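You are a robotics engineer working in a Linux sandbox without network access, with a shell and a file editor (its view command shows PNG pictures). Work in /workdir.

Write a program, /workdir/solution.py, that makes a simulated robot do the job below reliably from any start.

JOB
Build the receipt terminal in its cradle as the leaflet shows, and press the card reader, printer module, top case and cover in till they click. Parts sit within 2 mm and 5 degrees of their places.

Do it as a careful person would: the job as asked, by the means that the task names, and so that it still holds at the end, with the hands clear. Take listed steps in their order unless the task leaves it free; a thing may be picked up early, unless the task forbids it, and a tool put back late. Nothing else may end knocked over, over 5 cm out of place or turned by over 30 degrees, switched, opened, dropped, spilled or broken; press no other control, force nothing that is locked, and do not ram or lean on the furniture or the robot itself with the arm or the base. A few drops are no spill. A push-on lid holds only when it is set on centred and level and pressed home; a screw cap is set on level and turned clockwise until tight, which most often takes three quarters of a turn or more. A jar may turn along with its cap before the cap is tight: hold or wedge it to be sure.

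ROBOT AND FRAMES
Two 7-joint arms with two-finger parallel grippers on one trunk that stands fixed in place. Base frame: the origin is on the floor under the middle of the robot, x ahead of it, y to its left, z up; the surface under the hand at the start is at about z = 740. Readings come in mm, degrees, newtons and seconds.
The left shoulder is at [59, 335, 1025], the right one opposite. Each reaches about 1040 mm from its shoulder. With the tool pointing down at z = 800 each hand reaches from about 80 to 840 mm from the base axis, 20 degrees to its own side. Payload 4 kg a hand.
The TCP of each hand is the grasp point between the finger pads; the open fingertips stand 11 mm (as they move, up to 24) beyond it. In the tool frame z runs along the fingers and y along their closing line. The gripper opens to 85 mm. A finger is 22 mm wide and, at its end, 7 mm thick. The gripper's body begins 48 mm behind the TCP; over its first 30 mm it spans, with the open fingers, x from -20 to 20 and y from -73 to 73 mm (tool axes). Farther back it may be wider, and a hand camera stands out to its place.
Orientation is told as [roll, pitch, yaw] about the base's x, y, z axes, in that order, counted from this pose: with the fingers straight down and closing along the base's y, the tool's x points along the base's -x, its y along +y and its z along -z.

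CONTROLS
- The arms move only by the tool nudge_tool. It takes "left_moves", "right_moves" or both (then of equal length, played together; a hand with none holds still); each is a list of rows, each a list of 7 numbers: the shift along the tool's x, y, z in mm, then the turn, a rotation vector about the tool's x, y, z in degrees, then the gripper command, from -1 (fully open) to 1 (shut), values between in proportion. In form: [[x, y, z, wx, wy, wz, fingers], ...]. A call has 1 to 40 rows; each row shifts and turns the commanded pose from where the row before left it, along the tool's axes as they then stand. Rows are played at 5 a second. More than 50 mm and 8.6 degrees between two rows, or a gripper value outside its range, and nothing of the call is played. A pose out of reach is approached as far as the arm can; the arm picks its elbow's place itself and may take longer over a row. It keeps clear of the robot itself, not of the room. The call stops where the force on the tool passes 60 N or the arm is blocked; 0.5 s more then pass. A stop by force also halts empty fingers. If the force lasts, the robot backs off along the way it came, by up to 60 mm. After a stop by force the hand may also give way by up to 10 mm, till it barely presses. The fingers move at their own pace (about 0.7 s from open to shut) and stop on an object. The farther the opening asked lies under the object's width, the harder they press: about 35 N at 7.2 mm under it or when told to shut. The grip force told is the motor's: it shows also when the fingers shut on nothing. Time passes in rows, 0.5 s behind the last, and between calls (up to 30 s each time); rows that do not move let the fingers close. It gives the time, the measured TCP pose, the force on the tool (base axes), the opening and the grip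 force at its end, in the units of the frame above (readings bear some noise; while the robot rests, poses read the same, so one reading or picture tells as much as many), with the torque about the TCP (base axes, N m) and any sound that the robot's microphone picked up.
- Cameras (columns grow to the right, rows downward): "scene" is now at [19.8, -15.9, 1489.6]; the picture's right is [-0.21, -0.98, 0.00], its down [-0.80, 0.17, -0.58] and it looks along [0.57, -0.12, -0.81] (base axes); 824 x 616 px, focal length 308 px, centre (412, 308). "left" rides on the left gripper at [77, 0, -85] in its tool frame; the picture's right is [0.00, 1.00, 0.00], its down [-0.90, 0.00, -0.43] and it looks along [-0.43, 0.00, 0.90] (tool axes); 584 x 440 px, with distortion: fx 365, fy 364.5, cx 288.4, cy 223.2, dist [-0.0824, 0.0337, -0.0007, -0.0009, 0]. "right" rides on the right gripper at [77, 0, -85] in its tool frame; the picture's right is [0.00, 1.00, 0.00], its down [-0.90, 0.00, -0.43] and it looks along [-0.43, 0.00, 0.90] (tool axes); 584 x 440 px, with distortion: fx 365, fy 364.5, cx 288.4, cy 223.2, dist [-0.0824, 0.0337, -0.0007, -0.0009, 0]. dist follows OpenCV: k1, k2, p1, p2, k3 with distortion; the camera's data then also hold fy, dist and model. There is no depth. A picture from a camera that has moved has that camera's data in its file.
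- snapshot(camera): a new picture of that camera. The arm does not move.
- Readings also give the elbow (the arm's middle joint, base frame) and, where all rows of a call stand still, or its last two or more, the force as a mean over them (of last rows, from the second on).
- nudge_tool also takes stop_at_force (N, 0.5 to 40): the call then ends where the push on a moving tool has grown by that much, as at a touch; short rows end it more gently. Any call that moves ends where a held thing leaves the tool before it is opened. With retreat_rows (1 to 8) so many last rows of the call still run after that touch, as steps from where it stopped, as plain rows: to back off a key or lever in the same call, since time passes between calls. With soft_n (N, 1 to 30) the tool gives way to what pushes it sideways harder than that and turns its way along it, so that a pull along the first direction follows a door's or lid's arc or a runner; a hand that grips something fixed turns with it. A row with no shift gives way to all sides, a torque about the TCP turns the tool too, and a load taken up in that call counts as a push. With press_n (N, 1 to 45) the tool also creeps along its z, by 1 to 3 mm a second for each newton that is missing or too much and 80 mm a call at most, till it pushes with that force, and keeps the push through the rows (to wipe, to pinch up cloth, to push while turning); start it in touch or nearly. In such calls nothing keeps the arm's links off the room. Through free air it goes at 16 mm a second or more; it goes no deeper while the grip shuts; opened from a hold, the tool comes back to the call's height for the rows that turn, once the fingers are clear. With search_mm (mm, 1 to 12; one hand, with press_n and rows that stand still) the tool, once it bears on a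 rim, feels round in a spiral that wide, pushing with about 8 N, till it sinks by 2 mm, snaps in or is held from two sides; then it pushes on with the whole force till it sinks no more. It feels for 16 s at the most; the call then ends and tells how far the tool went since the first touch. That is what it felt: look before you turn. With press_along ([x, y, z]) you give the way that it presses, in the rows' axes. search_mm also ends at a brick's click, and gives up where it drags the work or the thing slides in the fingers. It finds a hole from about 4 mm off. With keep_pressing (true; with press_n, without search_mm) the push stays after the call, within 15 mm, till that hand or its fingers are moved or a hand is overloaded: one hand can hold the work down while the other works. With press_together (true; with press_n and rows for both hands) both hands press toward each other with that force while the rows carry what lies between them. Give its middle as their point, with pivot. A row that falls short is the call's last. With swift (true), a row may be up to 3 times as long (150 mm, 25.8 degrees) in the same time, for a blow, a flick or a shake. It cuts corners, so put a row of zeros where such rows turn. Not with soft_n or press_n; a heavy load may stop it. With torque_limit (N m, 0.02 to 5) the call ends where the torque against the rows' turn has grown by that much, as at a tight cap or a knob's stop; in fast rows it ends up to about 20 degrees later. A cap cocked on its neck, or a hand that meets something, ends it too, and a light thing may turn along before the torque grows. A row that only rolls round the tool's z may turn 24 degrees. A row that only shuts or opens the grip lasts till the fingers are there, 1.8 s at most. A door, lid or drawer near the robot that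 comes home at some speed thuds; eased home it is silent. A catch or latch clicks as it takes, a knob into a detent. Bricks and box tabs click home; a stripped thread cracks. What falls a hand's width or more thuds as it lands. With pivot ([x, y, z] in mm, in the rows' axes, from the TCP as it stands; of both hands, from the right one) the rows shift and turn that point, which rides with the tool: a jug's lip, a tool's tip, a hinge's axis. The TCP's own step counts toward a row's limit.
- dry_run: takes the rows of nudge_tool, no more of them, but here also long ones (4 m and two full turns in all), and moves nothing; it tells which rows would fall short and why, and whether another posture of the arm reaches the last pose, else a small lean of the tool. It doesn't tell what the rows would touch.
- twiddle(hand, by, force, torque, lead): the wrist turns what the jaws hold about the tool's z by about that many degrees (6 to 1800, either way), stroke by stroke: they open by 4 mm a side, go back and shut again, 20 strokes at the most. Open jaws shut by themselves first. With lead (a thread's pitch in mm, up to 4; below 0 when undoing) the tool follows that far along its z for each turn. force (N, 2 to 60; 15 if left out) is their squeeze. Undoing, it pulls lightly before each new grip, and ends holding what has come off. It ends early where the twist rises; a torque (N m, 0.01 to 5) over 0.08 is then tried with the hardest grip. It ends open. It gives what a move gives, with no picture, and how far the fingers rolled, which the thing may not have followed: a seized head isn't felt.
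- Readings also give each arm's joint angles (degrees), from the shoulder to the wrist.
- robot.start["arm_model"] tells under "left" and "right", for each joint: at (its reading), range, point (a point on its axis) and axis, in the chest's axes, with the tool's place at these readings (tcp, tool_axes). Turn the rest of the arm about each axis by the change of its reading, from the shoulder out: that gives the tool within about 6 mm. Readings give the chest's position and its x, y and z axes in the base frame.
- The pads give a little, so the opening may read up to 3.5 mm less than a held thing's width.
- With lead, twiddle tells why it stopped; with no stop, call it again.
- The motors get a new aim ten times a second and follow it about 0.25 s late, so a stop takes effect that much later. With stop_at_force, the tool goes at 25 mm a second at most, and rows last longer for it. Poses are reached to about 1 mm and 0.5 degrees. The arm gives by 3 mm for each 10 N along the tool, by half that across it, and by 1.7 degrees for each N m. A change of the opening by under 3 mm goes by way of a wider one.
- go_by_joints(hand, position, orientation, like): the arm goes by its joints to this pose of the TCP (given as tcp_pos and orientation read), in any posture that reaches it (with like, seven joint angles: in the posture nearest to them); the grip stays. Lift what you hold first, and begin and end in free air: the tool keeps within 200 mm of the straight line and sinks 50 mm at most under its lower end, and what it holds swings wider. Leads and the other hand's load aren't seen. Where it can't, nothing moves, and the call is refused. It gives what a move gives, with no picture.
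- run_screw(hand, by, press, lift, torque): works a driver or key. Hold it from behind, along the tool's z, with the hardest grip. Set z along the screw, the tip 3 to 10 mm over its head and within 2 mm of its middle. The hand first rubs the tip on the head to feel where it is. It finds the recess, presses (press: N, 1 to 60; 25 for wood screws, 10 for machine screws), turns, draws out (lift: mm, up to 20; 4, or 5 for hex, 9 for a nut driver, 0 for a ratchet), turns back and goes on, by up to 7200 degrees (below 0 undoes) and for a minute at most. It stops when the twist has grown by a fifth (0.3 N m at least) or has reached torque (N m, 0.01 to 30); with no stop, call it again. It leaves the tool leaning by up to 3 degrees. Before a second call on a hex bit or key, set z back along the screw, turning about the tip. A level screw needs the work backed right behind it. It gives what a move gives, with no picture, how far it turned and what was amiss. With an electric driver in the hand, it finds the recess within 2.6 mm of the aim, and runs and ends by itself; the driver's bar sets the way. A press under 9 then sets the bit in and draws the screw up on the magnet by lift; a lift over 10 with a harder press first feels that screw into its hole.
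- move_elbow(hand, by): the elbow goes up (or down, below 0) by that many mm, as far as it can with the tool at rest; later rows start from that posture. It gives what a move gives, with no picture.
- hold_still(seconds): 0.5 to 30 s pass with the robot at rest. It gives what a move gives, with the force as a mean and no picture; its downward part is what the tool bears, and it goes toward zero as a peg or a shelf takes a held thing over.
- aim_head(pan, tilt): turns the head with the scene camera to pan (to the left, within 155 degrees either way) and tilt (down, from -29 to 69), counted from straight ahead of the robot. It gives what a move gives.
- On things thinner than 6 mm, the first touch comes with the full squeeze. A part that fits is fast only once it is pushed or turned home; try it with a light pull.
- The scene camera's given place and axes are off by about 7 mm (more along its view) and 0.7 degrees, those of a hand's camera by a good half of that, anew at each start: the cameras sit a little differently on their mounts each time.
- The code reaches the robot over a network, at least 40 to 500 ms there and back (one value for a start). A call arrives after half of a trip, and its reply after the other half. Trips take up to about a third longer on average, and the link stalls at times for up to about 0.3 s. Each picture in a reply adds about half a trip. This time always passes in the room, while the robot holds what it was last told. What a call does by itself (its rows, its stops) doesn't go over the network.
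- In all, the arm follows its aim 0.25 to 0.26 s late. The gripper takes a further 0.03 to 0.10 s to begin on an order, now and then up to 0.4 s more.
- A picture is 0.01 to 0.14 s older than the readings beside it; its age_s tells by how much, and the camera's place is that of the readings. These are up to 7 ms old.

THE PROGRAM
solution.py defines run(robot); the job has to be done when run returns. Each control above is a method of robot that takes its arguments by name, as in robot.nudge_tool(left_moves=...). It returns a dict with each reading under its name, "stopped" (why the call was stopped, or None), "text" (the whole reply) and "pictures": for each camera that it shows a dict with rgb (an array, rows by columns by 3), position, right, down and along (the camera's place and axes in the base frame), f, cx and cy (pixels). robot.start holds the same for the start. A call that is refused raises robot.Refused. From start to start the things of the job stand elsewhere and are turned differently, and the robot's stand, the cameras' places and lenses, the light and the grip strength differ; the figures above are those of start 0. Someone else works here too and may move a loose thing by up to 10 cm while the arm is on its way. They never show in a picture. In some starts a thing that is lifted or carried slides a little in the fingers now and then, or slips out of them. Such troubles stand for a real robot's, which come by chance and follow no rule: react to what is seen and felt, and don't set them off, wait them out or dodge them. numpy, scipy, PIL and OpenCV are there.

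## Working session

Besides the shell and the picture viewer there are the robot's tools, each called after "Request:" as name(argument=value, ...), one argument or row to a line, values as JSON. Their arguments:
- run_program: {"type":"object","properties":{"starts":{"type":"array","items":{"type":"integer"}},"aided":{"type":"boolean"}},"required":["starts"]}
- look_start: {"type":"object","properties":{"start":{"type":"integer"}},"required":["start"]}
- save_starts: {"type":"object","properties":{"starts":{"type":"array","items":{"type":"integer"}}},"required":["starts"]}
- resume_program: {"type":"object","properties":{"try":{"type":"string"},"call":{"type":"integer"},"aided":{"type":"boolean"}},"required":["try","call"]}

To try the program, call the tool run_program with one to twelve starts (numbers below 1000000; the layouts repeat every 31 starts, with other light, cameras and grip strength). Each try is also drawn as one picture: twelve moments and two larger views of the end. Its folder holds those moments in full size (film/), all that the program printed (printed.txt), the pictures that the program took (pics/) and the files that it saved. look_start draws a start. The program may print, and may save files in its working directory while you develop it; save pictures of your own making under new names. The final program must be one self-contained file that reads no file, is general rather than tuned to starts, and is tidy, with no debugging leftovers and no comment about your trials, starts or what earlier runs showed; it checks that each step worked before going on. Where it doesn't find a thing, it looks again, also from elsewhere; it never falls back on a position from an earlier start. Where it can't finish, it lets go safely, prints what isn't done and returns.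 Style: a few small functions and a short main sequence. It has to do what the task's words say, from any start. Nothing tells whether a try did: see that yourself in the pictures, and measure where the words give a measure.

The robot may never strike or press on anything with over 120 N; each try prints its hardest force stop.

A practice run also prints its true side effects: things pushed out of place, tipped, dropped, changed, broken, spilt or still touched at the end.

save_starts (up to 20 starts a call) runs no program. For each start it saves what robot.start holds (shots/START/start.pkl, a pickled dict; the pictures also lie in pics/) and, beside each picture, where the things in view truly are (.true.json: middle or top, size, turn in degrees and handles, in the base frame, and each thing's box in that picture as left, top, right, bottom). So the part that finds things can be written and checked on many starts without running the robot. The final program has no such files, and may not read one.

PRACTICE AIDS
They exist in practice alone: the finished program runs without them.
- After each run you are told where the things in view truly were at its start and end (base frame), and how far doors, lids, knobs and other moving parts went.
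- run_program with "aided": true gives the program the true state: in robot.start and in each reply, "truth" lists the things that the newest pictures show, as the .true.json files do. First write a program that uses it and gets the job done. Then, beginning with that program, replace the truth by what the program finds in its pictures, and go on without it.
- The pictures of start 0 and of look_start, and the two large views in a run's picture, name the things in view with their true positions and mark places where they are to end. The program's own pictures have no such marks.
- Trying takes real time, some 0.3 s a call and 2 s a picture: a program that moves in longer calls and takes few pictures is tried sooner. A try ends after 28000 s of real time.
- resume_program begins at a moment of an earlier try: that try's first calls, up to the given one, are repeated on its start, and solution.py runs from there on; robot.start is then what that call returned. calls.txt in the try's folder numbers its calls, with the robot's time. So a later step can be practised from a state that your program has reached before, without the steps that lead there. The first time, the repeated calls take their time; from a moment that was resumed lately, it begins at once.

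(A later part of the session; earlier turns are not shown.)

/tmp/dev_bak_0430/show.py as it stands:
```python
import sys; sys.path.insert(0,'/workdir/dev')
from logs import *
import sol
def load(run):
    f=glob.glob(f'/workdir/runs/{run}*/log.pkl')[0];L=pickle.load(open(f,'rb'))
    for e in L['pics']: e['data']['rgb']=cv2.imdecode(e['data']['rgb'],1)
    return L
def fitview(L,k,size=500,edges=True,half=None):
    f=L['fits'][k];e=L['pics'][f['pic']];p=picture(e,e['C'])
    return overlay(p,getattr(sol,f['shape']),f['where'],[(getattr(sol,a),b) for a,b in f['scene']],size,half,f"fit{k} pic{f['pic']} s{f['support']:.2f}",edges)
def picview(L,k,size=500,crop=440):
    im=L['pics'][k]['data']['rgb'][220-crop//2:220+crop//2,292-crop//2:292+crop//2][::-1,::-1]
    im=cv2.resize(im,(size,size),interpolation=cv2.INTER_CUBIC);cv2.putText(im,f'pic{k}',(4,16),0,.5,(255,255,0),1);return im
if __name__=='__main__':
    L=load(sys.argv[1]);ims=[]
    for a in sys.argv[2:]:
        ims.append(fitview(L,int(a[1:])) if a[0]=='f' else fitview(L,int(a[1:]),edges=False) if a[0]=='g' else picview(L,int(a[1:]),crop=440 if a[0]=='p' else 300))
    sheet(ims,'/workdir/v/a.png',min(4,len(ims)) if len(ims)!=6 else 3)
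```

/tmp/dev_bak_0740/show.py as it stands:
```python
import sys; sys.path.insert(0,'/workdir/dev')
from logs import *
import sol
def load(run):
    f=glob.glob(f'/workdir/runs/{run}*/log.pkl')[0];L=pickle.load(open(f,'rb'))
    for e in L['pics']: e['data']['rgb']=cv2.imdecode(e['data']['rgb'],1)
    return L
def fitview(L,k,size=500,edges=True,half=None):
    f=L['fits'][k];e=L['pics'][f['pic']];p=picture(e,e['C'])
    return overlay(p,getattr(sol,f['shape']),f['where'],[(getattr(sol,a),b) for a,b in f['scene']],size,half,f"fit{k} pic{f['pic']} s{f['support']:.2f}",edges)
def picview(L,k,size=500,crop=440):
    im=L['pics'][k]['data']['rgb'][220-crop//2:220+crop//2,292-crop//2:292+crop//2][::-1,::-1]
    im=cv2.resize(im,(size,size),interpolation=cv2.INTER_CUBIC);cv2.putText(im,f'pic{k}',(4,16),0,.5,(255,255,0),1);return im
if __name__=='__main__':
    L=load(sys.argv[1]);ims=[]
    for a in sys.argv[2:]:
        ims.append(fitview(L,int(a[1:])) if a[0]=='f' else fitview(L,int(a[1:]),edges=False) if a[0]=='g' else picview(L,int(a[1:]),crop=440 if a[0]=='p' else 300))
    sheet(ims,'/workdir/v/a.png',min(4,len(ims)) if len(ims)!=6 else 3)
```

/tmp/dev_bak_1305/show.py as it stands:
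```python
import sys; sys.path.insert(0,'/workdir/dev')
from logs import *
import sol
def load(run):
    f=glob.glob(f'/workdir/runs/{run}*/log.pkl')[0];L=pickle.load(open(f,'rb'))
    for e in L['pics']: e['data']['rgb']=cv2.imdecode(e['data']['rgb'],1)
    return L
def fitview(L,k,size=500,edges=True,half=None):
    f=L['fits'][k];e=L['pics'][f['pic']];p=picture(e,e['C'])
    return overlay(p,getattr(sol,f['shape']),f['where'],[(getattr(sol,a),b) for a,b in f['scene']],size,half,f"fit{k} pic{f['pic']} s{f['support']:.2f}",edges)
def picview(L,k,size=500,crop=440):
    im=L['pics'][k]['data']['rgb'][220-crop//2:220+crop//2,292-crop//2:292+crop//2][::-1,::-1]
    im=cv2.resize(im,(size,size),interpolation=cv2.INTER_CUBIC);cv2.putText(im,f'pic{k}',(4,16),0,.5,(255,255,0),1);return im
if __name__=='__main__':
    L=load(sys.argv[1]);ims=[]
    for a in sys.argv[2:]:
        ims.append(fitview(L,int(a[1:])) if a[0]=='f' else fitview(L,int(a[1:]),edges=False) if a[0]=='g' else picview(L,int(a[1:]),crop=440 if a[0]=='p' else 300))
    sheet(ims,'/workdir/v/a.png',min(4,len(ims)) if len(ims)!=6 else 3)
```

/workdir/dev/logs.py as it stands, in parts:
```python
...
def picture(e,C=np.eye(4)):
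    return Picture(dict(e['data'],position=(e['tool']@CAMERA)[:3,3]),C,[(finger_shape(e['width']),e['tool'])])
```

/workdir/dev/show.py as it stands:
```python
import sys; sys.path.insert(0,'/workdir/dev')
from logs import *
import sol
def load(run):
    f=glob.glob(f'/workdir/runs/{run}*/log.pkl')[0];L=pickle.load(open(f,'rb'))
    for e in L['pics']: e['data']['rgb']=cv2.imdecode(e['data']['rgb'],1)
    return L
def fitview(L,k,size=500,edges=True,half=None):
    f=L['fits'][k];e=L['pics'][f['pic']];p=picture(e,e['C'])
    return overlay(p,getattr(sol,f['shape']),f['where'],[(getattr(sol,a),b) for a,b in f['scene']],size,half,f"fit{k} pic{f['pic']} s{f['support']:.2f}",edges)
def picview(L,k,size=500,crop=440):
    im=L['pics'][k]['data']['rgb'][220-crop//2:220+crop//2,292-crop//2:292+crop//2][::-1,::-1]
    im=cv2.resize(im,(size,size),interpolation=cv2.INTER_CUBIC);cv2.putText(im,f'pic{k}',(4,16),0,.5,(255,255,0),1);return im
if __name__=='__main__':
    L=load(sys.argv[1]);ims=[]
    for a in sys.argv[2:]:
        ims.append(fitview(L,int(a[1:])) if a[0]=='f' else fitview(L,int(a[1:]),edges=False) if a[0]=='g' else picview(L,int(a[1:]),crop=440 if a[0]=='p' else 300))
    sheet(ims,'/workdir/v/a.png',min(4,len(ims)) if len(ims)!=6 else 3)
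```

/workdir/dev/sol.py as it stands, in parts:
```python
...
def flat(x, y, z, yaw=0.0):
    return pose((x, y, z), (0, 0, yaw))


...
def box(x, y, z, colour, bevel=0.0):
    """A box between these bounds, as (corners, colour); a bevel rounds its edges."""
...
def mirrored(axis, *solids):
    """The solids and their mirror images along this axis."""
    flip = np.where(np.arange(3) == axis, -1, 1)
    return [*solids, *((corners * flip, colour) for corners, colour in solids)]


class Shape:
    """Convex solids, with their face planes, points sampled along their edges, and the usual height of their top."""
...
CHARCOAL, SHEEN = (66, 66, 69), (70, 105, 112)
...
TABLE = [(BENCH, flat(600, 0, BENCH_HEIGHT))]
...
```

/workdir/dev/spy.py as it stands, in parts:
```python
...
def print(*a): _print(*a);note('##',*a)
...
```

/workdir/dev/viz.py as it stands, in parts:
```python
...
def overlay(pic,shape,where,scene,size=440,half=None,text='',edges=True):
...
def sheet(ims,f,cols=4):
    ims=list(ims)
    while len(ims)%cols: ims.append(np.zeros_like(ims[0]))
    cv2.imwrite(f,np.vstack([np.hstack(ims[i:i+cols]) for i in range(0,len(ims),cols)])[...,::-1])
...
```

Request:
run_program(
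  starts=[125,131,138,139],
  aided=true,
)

```text
start 125: the program ran to its end; ended at 1251 s after 534 calls; force stops 0; side effects: none; picture: runs/043_start125/film.png
truly, at the start (base frame, mm): green battery middle [456.0, -43.0, 749.0], turned 139.0 degrees; main board middle [495.0, 106.0, 757.0], turned -112.0 degrees; keypad middle [463.0, -245.0, 746.0], turned 124.0 degrees; display middle [624.0, -226.0, 745.0], turned 108.0 degrees; small paper roll middle [638.0, 1.0, 755.0], turned 170.0 degrees; card reader middle [779.0, 21.0, 745.0], turned -33.0 degrees; terminal printer module middle [633.0, 261.0, 756.0], turned 28.0 degrees; top case middle [640.0, -374.0, 756.0], turned 106.0 degrees; printer cover middle [738.0, -212.0, 757.0], turned -85.0 degrees; board rest middle [495.0, 106.0, 747.0], turned -24.0 degrees; bottom case middle [645.0, -90.0, 765.0], turned -90.0 degrees; roll rest middle [750.0, 180.0, 744.0], turned 0.0 degrees
truly, at the end (base frame, mm): green battery middle [456.0, -43.0, 749.0], turned 139.0 degrees; main board middle [395.0, 209.0, 743.0], turned -30.0 degrees; keypad middle [463.0, -245.0, 746.0], turned 124.0 degrees; display middle [622.0, -235.0, 745.0], turned 103.0 degrees; small paper roll middle [638.0, 1.0, 755.0], turned 170.0 degrees; card reader middle [779.0, 21.0, 745.0], turned -33.0 degrees; terminal printer module middle [633.0, 261.0, 756.0], turned 28.0 degrees; top case middle [640.0, -374.0, 756.0], turned 106.0 degrees; printer cover middle [738.0, -212.0, 757.0], turned -85.0 degrees; module nest middle [605.0, -625.0, 750.0], turned -86.0 degrees; board rest middle [469.0, 112.0, 747.0], turned -5.0 degrees
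Starting again: the fingers met something at the main board.
Starting again: the main board has slipped out.
Starting again: the fingers met something at the main board.
Starting again: the fingers met something at the main board.
Starting again: the main board catches on its way in.
Starting again: the main board catches on its way in.
Starting again: the main board has slipped out.
Starting again: the main board catches on its way in.
Starting again: the main board has slipped out.
Starting again: the main board is not in the fingers.
Stopped: the main board did not go in. Not done: card reader, battery, main board, printer module, keypad, display, top case, paper roll, cover.

start 131: the program ran to its end; ended at 547 s after 258 calls; force stops 0; side effects: none; picture: runs/043_start131/film.png
truly, at the start (base frame, mm): green battery middle [406.0, -89.0, 749.0], turned 37.0 degrees; main board middle [643.0, 130.0, 757.0], turned -83.0 degrees; keypad middle [677.0, -284.0, 746.0], turned -175.0 degrees; display middle [605.0, -139.0, 745.0], turned -78.0 degrees; small paper roll middle [515.0, 222.0, 755.0], turned 175.0 degrees; card reader middle [616.0, 257.0, 745.0], turned 44.0 degrees; terminal printer module middle [819.0, 282.0, 756.0], turned -103.0 degrees; top case middle [528.0, -305.0, 756.0], turned -166.0 degrees; printer cover middle [710.0, -152.0, 757.0], turned -4.0 degrees; bottom case middle [595.0, 10.0, 765.0], turned -90.0 degrees; board rest middle [643.0, 130.0, 747.0], turned 5.0 degrees; module nest middle [555.0, -525.0, 750.0], turned -86.0 degrees; pink display cloth middle [844.0, -312.0, 760.0]; roll rest middle [700.0, 280.0, 744.0], turned 0.0 degrees
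truly, at the end (base frame, mm): green battery middle [379.0, -93.0, 749.0], turned 10.0 degrees; main board middle [558.0, 10.0, 773.0], turned -90.0 degrees; keypad middle [677.0, -284.0, 746.0], turned -175.0 degrees; display middle [545.0, -168.0, 745.0], turned -65.0 degrees; small paper roll middle [515.0, 222.0, 755.0], turned 175.0 degrees; card reader middle [616.0, 257.0, 745.0], turned 44.0 degrees; terminal printer module middle [819.0, 282.0, 756.0], turned -103.0 degrees; top case middle [528.0, -305.0, 756.0], turned -166.0 degrees; printer cover middle [710.0, -152.0, 757.0], turned -4.0 degrees; module nest middle [555.0, -525.0, 750.0], turned -86.0 degrees; bare printer module middle [678.0, -570.0, 756.0], turned 82.0 degrees; roll rest middle [700.0, 280.0, 744.0], turned 0.0 degrees; board rest middle [643.0, 130.0, 747.0], turned 5.0 degrees
Starting again: the fingers met something at the main board.
Starting again: the fingers met something at the main board.
The terminal is built.

start 138: the program ran to its end; ended at 509 s after 239 calls; force stops 0; side effects: none; picture: runs/043_start138/film.png
truly, at the start (base frame, mm): green battery middle [588.0, 350.0, 749.0], turned 121.0 degrees; main board middle [625.0, 243.0, 757.0], turned -81.0 degrees; keypad middle [461.0, 69.0, 746.0], turned -81.0 degrees; display middle [501.0, -140.0, 745.0], turned 73.0 degrees; small paper roll middle [764.0, 209.0, 755.0], turned -6.0 degrees; card reader middle [483.0, 183.0, 745.0], turned -68.0 degrees; terminal printer module middle [669.0, 119.0, 756.0], turned -141.0 degrees; top case middle [514.0, -266.0, 756.0], turned 68.0 degrees; printer cover middle [661.0, -135.0, 757.0], turned -108.0 degrees; board rest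 middle [625.0, 243.0, 747.0], turned 7.0 degrees; bottom case middle [645.0, 10.0, 765.0], turned -90.0 degrees; roll rest middle [750.0, 280.0, 744.0], turned 0.0 degrees
truly, at the end (base frame, mm): green battery middle [588.0, 350.0, 749.0], turned 121.0 degrees; main board middle [610.0, 11.0, 773.0], turned -90.0 degrees; keypad middle [461.0, 69.0, 746.0], turned -81.0 degrees; display middle [500.0, -141.0, 745.0], turned 73.0 degrees; small paper roll middle [764.0, 209.0, 755.0], turned -6.0 degrees; card reader middle [483.0, 183.0, 745.0], turned -68.0 degrees; terminal printer module middle [669.0, 119.0, 756.0], turned -141.0 degrees; top case middle [514.0, -266.0, 756.0], turned 68.0 degrees; printer cover middle [661.0, -138.0, 757.0], turned -106.0 degrees; module nest middle [605.0, -525.0, 750.0], turned -86.0 degrees; board rest middle [624.0, 243.0, 747.0], turned 7.0 degrees; bare printer module middle [728.0, -570.0, 756.0], turned 82.0 degrees; roll rest middle [750.0, 280.0, 744.0], turned 0.0 degrees
Starting again: the fingers met something at the main board.
The terminal is built.

start 139: the program ran to its end; ended at 553 s after 251 calls; force stops 0; side effects: none; picture: runs/043_start139/film.png
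truly, at the start (base frame, mm): green battery middle [369.0, -20.0, 749.0], turned -26.0 degrees; main board middle [458.0, 142.0, 757.0], turned -94.0 degrees; keypad middle [535.0, -175.0, 746.0], turned -147.0 degrees; display middle [646.0, 150.0, 745.0], turned 88.0 degrees; small paper roll middle [520.0, 347.0, 755.0], turned -57.0 degrees; card reader middle [529.0, 247.0, 745.0], turned -73.0 degrees; terminal printer module middle [745.0, 186.0, 756.0], turned -95.0 degrees; top case middle [432.0, -314.0, 756.0], turned -123.0 degrees; printer cover middle [678.0, -125.0, 757.0], turned -159.0 degrees; roll rest middle [700.0, 280.0, 744.0], turned 0.0 degrees; bottom case middle [595.0, 10.0, 765.0], turned -90.0 degrees; yellow display cloth middle [815.0, 465.0, 754.0]; module nest middle [555.0, -525.0, 750.0], turned -86.0 degrees; pink display cloth middle [845.0, -310.0, 759.0]
truly, at the end (base frame, mm): green battery middle [369.0, -20.0, 749.0], turned -26.0 degrees; main board middle [560.0, 10.0, 773.0], turned -90.0 degrees; keypad middle [535.0, -175.0, 746.0], turned -147.0 degrees; display middle [646.0, 150.0, 745.0], turned 88.0 degrees; small paper roll middle [520.0, 347.0, 755.0], turned -57.0 degrees; card reader middle [529.0, 247.0, 745.0], turned -73.0 degrees; terminal printer module middle [745.0, 186.0, 756.0], turned -95.0 degrees; top case middle [432.0, -314.0, 756.0], turned -123.0 degrees; printer cover middle [678.0, -125.0, 757.0], turned -159.0 degrees; module nest middle [555.0, -525.0, 750.0], turned -86.0 degrees; board rest middle [458.0, 142.0, 747.0], turned -6.0 degrees; bare printer module middle [678.0, -570.0, 756.0], turned 82.0 degrees; roll rest middle [700.0, 280.0, 744.0], turned 0.0 degrees
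Starting again: the fingers met something at the main board.
The terminal is built.
```

```bash
cd /workdir; bash dev/sum.sh 043 | sed 's/## Starting again: the fingers met something at the main board./MET/; s/UPSET.*#/#/' | cut -c1-150 | grep -v '^$\|close main'
```

```text
== 043_start125
  ## #0p24 ASKEW(645.5,-150.9,759.1,41.5,0.8,3.5 m0.74) lv0.46
  ## shove 427 [-53. 53. 0.] [0. -45. 0.] #1p28 ASKEW(638.5,-138.2,763.2,55.9,-0.2,0.1 m0.7) lv0.0
main l210 STAGE [-38. -2.5 3.5] 2 [-34. -8. 0.] [27. -31. 0.] [392.39 208.52 761.29 29.6 51.27 111.21]
  MET #2p33 ASKEW(637.6,-143.6,763.9,58.9,1.2,2.9 m0.69) lv0.17
  ## shove 514 [-89. 0. 0.] [-15. -27. 0.] #3p37 ASKEW(573.4,-172.9,745.3,6.8,-1.1,10.2 m0.79) lv0.58
main l192 STAGE [-38. 0. -1.] 1 [13. -43. 0.] [37. -22. 0.] [394.7 209.85 740. 0. 0. 60. ]
main l9 
  ## Starting again: the main board has slipped out. #4p50 ASKEW(444.8,141.4,748.8,-16.5,-9.2,58.3 m0.75) lv0.55
  ## shove 85 [-75. 0. 0.] [0. -0. 0.] #5p54 ASKEW(402.8,154.0,742.9,-4.5,-2.5,65.6 m0.8) lv0.69
main l24 STAGE [0. 0. -0.7] 1 [-2. -4. 0.] [0. -0. 0.] [394.7 209.85 740. 0. 0. 0. ]
  MET #6p59 ASKEW(402.9,154.0,742.4,-4.3,-2.7,65.7 m0.8) lv0.69
main l39 STAGE [0. 0. -1.] 1 [-2. -4. 0.] [0. -0. 0.] [394.7 209.85 740. 0. 0. 0. ]
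  MET #7p64 ASKEW(402.7,154.0,742.6,-4.3,-2.7,65.6 m0.8) lv0.68
  ## shove 73 [-65. 37. 0.] [0. -0. 0.]
main l9 
  ## Starting again: the main board catches on its way in.
main l9 
  ## Starting again: the main board catches on its way in.
  ## Starting again: the main board has slipped out. #9p87 ASKEW(447.7,112.1,754.8,-1.2,-0.1,-8.6 m0.77) lv0.75
main r0 
  ## Starting again: the main board catches on its way in.
main l9 
  ## Starting again: the main board has slipped out. #10p104 ASKEW(504.2,56.9,748.1,14.2,0.0,5.2 m0.82) lv0.57
main l36 STAGE [38. 0. -1.] 1 [14. 1. -0.] [0. -0. 0.] [394.7 209.85 740. 0. 0. 30. ]
  ## Starting again: the main board is not in the fingers. #12p114 ASKEW(500.9,58.1,742.9,3.4,0.4,8.1 m0.8) lv0.64
main l55 STAGE [-38. 0. -1.] 1 [5. -14. 0.] [13. -8. 0.] [394.7 209.85 740. 0. 0. 60. ]
  ## Stopped: the main board did not go in. Not done: card reader, battery, main board, printer module, keypad, display, top case, paper roll, cover.
== 043_start131
  ## #0p24 ASKEW(595.3,-44.8,761.0,48.4,-0.9,-2.4 m0.7) lv0.41
main l234 STAGE [-38. -6. 3.5] 2 [-42. 2. 0.] [42. 0. -0.] [344.38 47.32 761.13 -0.28 73.85 164.15]
  MET #1p29 ASKEW(594.5,-45.7,760.0,44.2,0.1,-0.1 m0.73) lv0.44
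  ## shove 311 [-75. 0. 0.] [15. -0. 0.] #2p33 ASKEW(525.8,-72.2,745.3,6.8,-0.6,9.1 m0.8) lv0.59
main l205 STAGE [-0. 0. -1.] 1 [11. -29. 0.] [-14. 25. 0.] [344.37 49.94 740. -0. -0. -150. ]
  MET
  ## shove 320 [-89. 0. 0.] [0. -0. 0.]
main l20 STAGE [0. 0. -0.7] 1 [8. 1. -0.] [0. -0. 0.] [344.37 49.94 740. 0. 0. 0. ]
main l5  L(0.1,0.4,-0.6) I(-0.7,0.1,0.4 t0.7 s0.77 c-0.7,-0.5)
  ## The terminal is built.
== 043_start138
  ## #0p24 ASKEW(644.5,-44.1,761.5,48.6,-1.0,-2.2 m0.7) lv0.41
main l243 STAGE [-38. -6. 3.5] 2 [-41. 2. 0.] [-41. 0. 0.] [394.86 -66.81 761.02 48.65 -0. 0. ]
  MET #1p29 ASKEW(643.9,-44.4,760.5,47.4,-0.4,-0.9 m0.73) lv0.42
  ## shove 336 [-75. 0. 0.] [30. -0. 0.] #2p33 ASKEW(575.3,-63.2,751.2,21.8,0.5,4.8 m0.78) lv0.51
  ## shove 347 [-72. -19. 0.] [0. -36. 0.]
main l77 STAGE [-38. 0. -1.] 1 [3. -30. 0.] [-15. 26. 0.] [394.86 -69.44 740. -0. -0. -150. ]
main l5  L(1.4,0.7,-0.4) I(0.3,0.3,0.0 t0.5 s0.74 c0.1,0.4)
  ## The terminal is built.
== 043_start139
  ## #0p24 ASKEW(597.6,-48.7,759.1,-0.8,63.5,-168.4 m0.78) lv0.43
  ## shove 368 [-75. 0. 0.] [-15. -9. 0.]
main l247 STAGE [0. 0. -1.] 1 [11. -37. 0.] [0. 37. -0.] [344.49 229.69 740. 0. 0. 0. ]
  MET
  ## shove 254 [-72. -19. 0.] [30. -9. 0.]
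main l46 STAGE [0. 0. -1.] 1 [9. -14. 0.] [0. 14. -0.] [344.49 229.69 740. 0. 0. 0. ]
main l20  L(0.2,-0.4,-0.4) I(0.3,-0.5,0.1 t0.6 s0.74 c0.2,0.1)
  ## The terminal is built.
```

```bash
cd /workdir; grep -n -B17 -A3 'catches' runs/043_start125/trace.txt | cut -c1-135 | grep -v '   fit' | head -75
```

```text
362-319 l 3 349.3 170.3 772.6 | 0.3 0.2 82.9 F 0.3 0.7 -0.2 w 66.3  
363-320 l 7 stop_a=6 349.6 170.9 758.2 | 0.4 0.2 82.9 F -0.3 0.1 0.5 w 66.3  
364-321 l 1 349.8 170.4 759.4 | -0.2 0.2 82.9 F 0.2 0.2 -0.4 w 66.3  
365-322 l 1 349.9 170.7 759.9 | -0.1 0.1 83.0 F -0.2 0.2 0.9 w 55.9  
366-324 pic 75 left [349.8 170.7 759.9] F [0.21, 0.87, 1.95]
369-325 l 5 349.4 170.8 823.8 | -0.2 0.2 82.9 F -0.3 0.2 -0.3 w 55.9  
370-326 l 11 609.4 -90.0 824.2 | 0.0 0.0 0.0 F -0.6 0.6 0.0 w 55.9  
371-327 l 6 stop_a=4 608.9 -90.1 808.5 | 0.0 0.0 0.1 F 0.0 0.9 0.7 w 55.9 FORCE 
372-328 l 1 608.4 -90.8 811.9 | -0.1 0.0 0.1 F -0.3 -0.1 -0.5 w 55.9  
373-330 pic 76 left [608.4 -90.6 811.5] F [0.2, -0.28, -0.39]
376-in hand [ 0.2  -0.08  0.34  0.09 -0.12 -0.07] 0.61
378-   held [ 0.45 -0.07 -0.   -0.    0.   -0.08] [1.48]
379:## Starting again: the main board catches on its way in.
380-333 pic 77 left [608.4 -90.6 811.6] F [0.11, -0.02, -0.39]
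--
418-360 l 3 395.9 210.2 772.9 | 0.2 -0.2 -0.3 F -0.4 -0.8 -0.1 w 66.0  
419-361 l 7 stop_a=6 395.5 209.9 759.2 | 0.2 -0.2 -0.3 F -0.2 0.1 0.6 w 66.0  
420-362 l 1 395.9 209.6 760.0 | 0.1 -0.2 -0.3 F -0.8 0.1 2.7 w 55.9  
421-364 pic 84 left [395.9 209.6 760. ] F [-0.41, 0.09, 2.8]
424-365 l 5 395.5 210.5 823.3 | 0.1 -0.2 -0.3 F -0.5 -0.1 -0.7 w 55.9  
425-366 l 10 609.5 -89.3 823.3 | 0.3 -0.1 -0.3 F 0.4 -0.7 -1.4 w 55.9  
426-367 l 6 stop_a=4 610.0 -89.2 808.4 | 0.2 -0.2 -0.3 F -0.6 0.1 1.5 w 55.9 FORCE 
427-368 l 1 609.2 -89.7 810.7 | 0.1 -0.2 -0.3 F 0.4 0.3 -0.2 w 55.9  
428-370 pic 85 left [609.4 -89.5 810.8] F [-0.02, 0.07, -0.16]
431-in hand [-0.11  0.03  0.01 -0.29  0.01 -0.01] 0.61
433-   held [-0.07  0.04  0.    0.   -0.    0.01] [1.55]
434:## Starting again: the main board catches on its way in.
435-373 pic 86 left [609.4 -89.5 810.8] F [-0.04, -0.1, -0.2]
--
476-404 r 1 447.7 112.1 769.1 | -0.3 -0.2 -8.7 F -0.1 0.8 0.2 w 66.3  
477-405 r 1 448.6 112.0 770.6 | 0.2 -0.1 -8.7 F -0.3 0.2 0.2 w 66.3  
478-406 r 1 448.5 112.0 768.9 | 0.2 -0.1 -8.7 F 0.0 0.0 0.0 w 66.3  
479-407 r 1 448.3 112.5 769.5 | 0.1 0.3 -8.7 F 0.5 0.6 0.5 w 55.9  
480-409 pic 94 right [448.3 112.5 769.5] F [0.24, 0.13, 0.43]
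483-410 r 4 447.8 112.3 819.2 | -0.2 0.3 -8.7 F -0.2 0.0 -0.7 w 55.9  
484-411 r 7 610.9 -88.4 820.7 | -0.1 0.2 -0.2 F 0.0 -0.6 0.0 w 55.9  
485-412 r 6 stop_a=4 610.5 -88.1 808.7 | -0.1 0.2 -0.2 F -0.6 0.1 1.5 w 55.9 FORCE 
486-413 r 1 610.1 -89.2 811.7 | -0.1 0.1 -0.2 F 0.2 -0.8 0.0 w 55.9  
487-415 pic 95 right [609.9 -89.2 811.3] F [-0.14, -0.05, -0.14]
490-in hand [ 0.08 -0.03 -0.2  -0.22 -0.23  0.02] 0.74
492-   held [-0.05  0.02 -0.   -0.    0.    0.06] [1.67]
493:## Starting again: the main board catches on its way in.
494-419 pic 96 right [609.9 -89.2 811.2] F [0.14, -0.02, -0.21]
```

```bash
cd /workdir; python dev/show.py 043_start125 p50 p54 p71 p76 p87 p104 p114 p24
```

```text
(no output)
```

View /workdir/v/a.png

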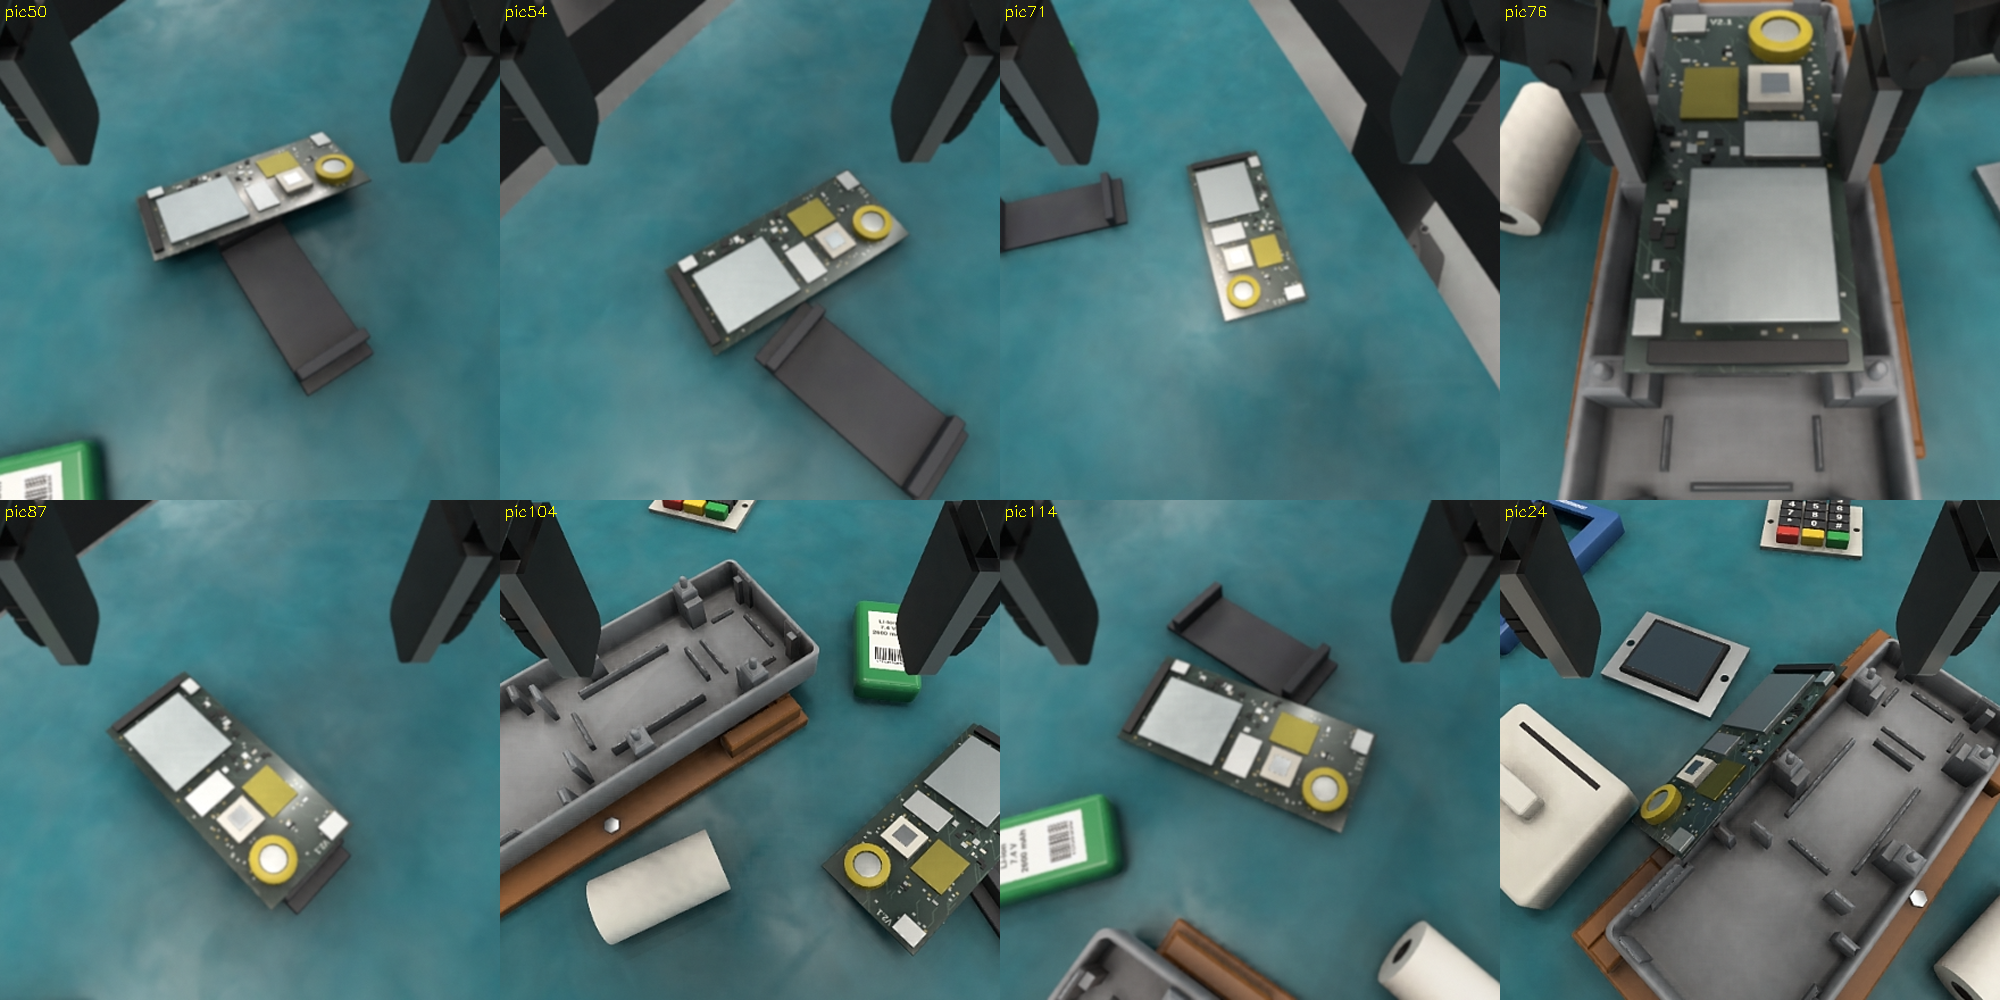

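```bash
cd /workdir; grep ' CASE ' runs/043_start125/trace.txt | cut -c1-135; grep -m1 -A6 '## shove' runs/043_start125/trace.txt | cut -c1-135;  python dev/show.py 043_start125 p25 p29 p38 p72 p73 p81
```

```text
   fit 36 pic 46 CASE [ 0.71  1.14  0.    0.    0.   -0.72] s 0.29
   fit 37 pic 46 CASE [-1.67  0.35  2.77 -0.19  3.32 -0.21] s 0.39
   fit 68 pic 72 CASE [ 0.57  1.07  0.    0.    0.   -0.74] s 0.3
   fit 69 pic 72 CASE [-1.57  0.36  2.68 -0.02  3.3  -0.23] s 0.39
   fit 85 pic 81 CASE [-0.78  0.71  0.    0.    0.   -0.73] s 0.29
   fit 86 pic 81 CASE [-0.86 -0.02  2.39 -0.03  3.3  -0.25] s 0.39
   fit 101 pic 91 CASE [ 0.2  -0.92  0.    0.    0.    0.23] s 0.29
   fit 102 pic 91 CASE [-0.28 -0.64  2.   -0.32  3.26 -0.14] s 0.41
   fit 118 pic 100 CASE [-0.07  0.64  0.    0.    0.   -0.7 ] s 0.3
   fit 119 pic 100 CASE [-1.83 -0.15  2.81 -0.15  3.3  -0.22] s 0.39
## shove 427 [-53.  53.   0.] [  0. -45.   0.]
104 r 7 674.0 -216.8 825.4 | -35.0 30.2 125.4 F 0.2 -1.2 -0.3 w 0.3  
105 r 19 stop_a=4 674.1 -216.8 771.8 | -35.0 30.1 125.4 F -0.4 0.4 -0.1 w 0.3  
106 r 40 stop_a=18 632.6 -174.6 770.1 | -35.0 30.1 125.4 F 1.3 -1.1 0.2 w 0.3  
107 r 10 stop_a=18 622.7 -164.6 770.8 | -35.2 30.2 125.3 F 0.4 -1.6 2.5 w 0.3  
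108 r 7 624.4 -166.0 823.9 | -35.0 30.1 125.4 F -0.1 -0.1 -0.3 w 0.3  
111 r 3 624.3 -165.3 850.4 | -35.0 30.1 125.4 F -1.0 0.1 1.0 w 0.3  
```

View /workdir/v/a.png

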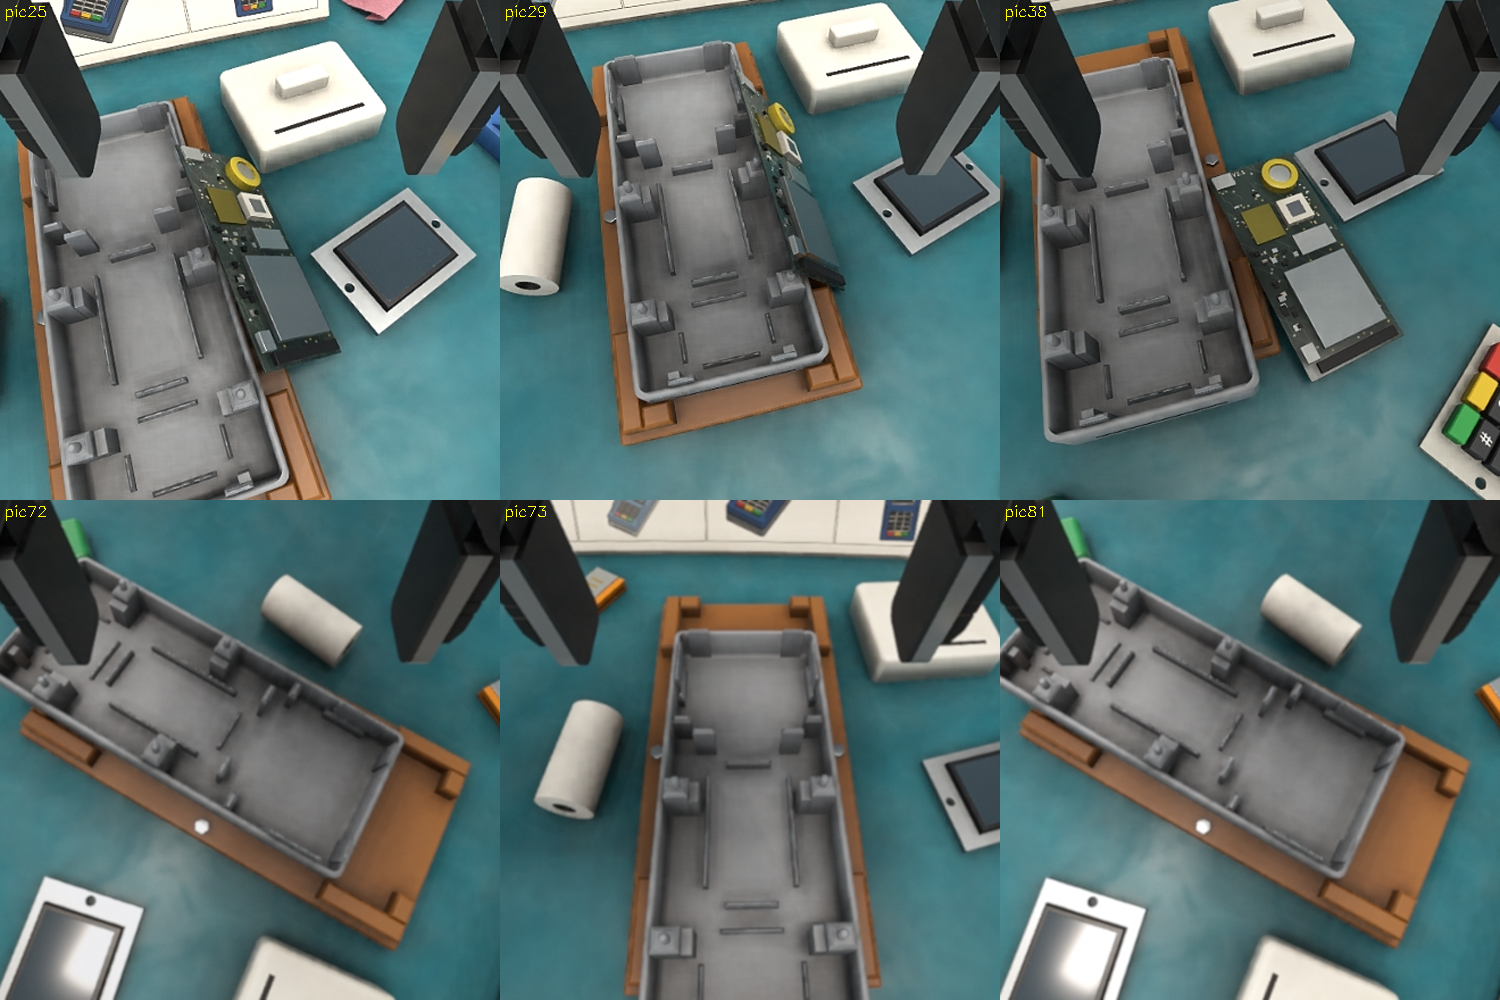

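```bash
cd /workdir; cat > dev/t_rest.py <<'E'
import sys; sys.path.insert(0,'/workdir/dev')
from show import *
from sol import *
L=load('043_start125');ims=[]
S=Shape(box((-50,50),(-22,22),(-14,-11),CHARCOAL),*mirrored(0,box((40,46),(-22,22),(-11,0),CHARCOAL)))
for k in (54,55,114):
    e=L['pics'][k];t=[t for t in e['truth'] if t['name']=='board rest'][0];print({a:b for a,b in t.items() if a!='box'})
    W=flat(*t['centre'][:2],754,t['yaw']);p=picture(e,e['C']);ims.append(overlay(p,S,W,TABLE,600,None,'',True))
sheet(ims,'/workdir/v/a.png',3)
E
python dev/t_rest.py
```

```text
{'name': 'board rest', 'centre': [470.0, 109.0, 747.0], 'size': [100.0, 40.0, 14.0], 'yaw': -8.0, 'tilt': 0, 'foot_top_z': [740.0, 754.0]}
{'name': 'board rest', 'centre': [470.0, 109.0, 747.0], 'size': [100.0, 40.0, 14.0], 'yaw': -8.0, 'tilt': 0, 'foot_top_z': [740.0, 754.0]}
{'name': 'board rest', 'centre': [469.0, 112.0, 747.0], 'size': [100.0, 40.0, 14.0], 'yaw': -5.0, 'tilt': 0, 'foot_top_z': [740.0, 754.0]}
```

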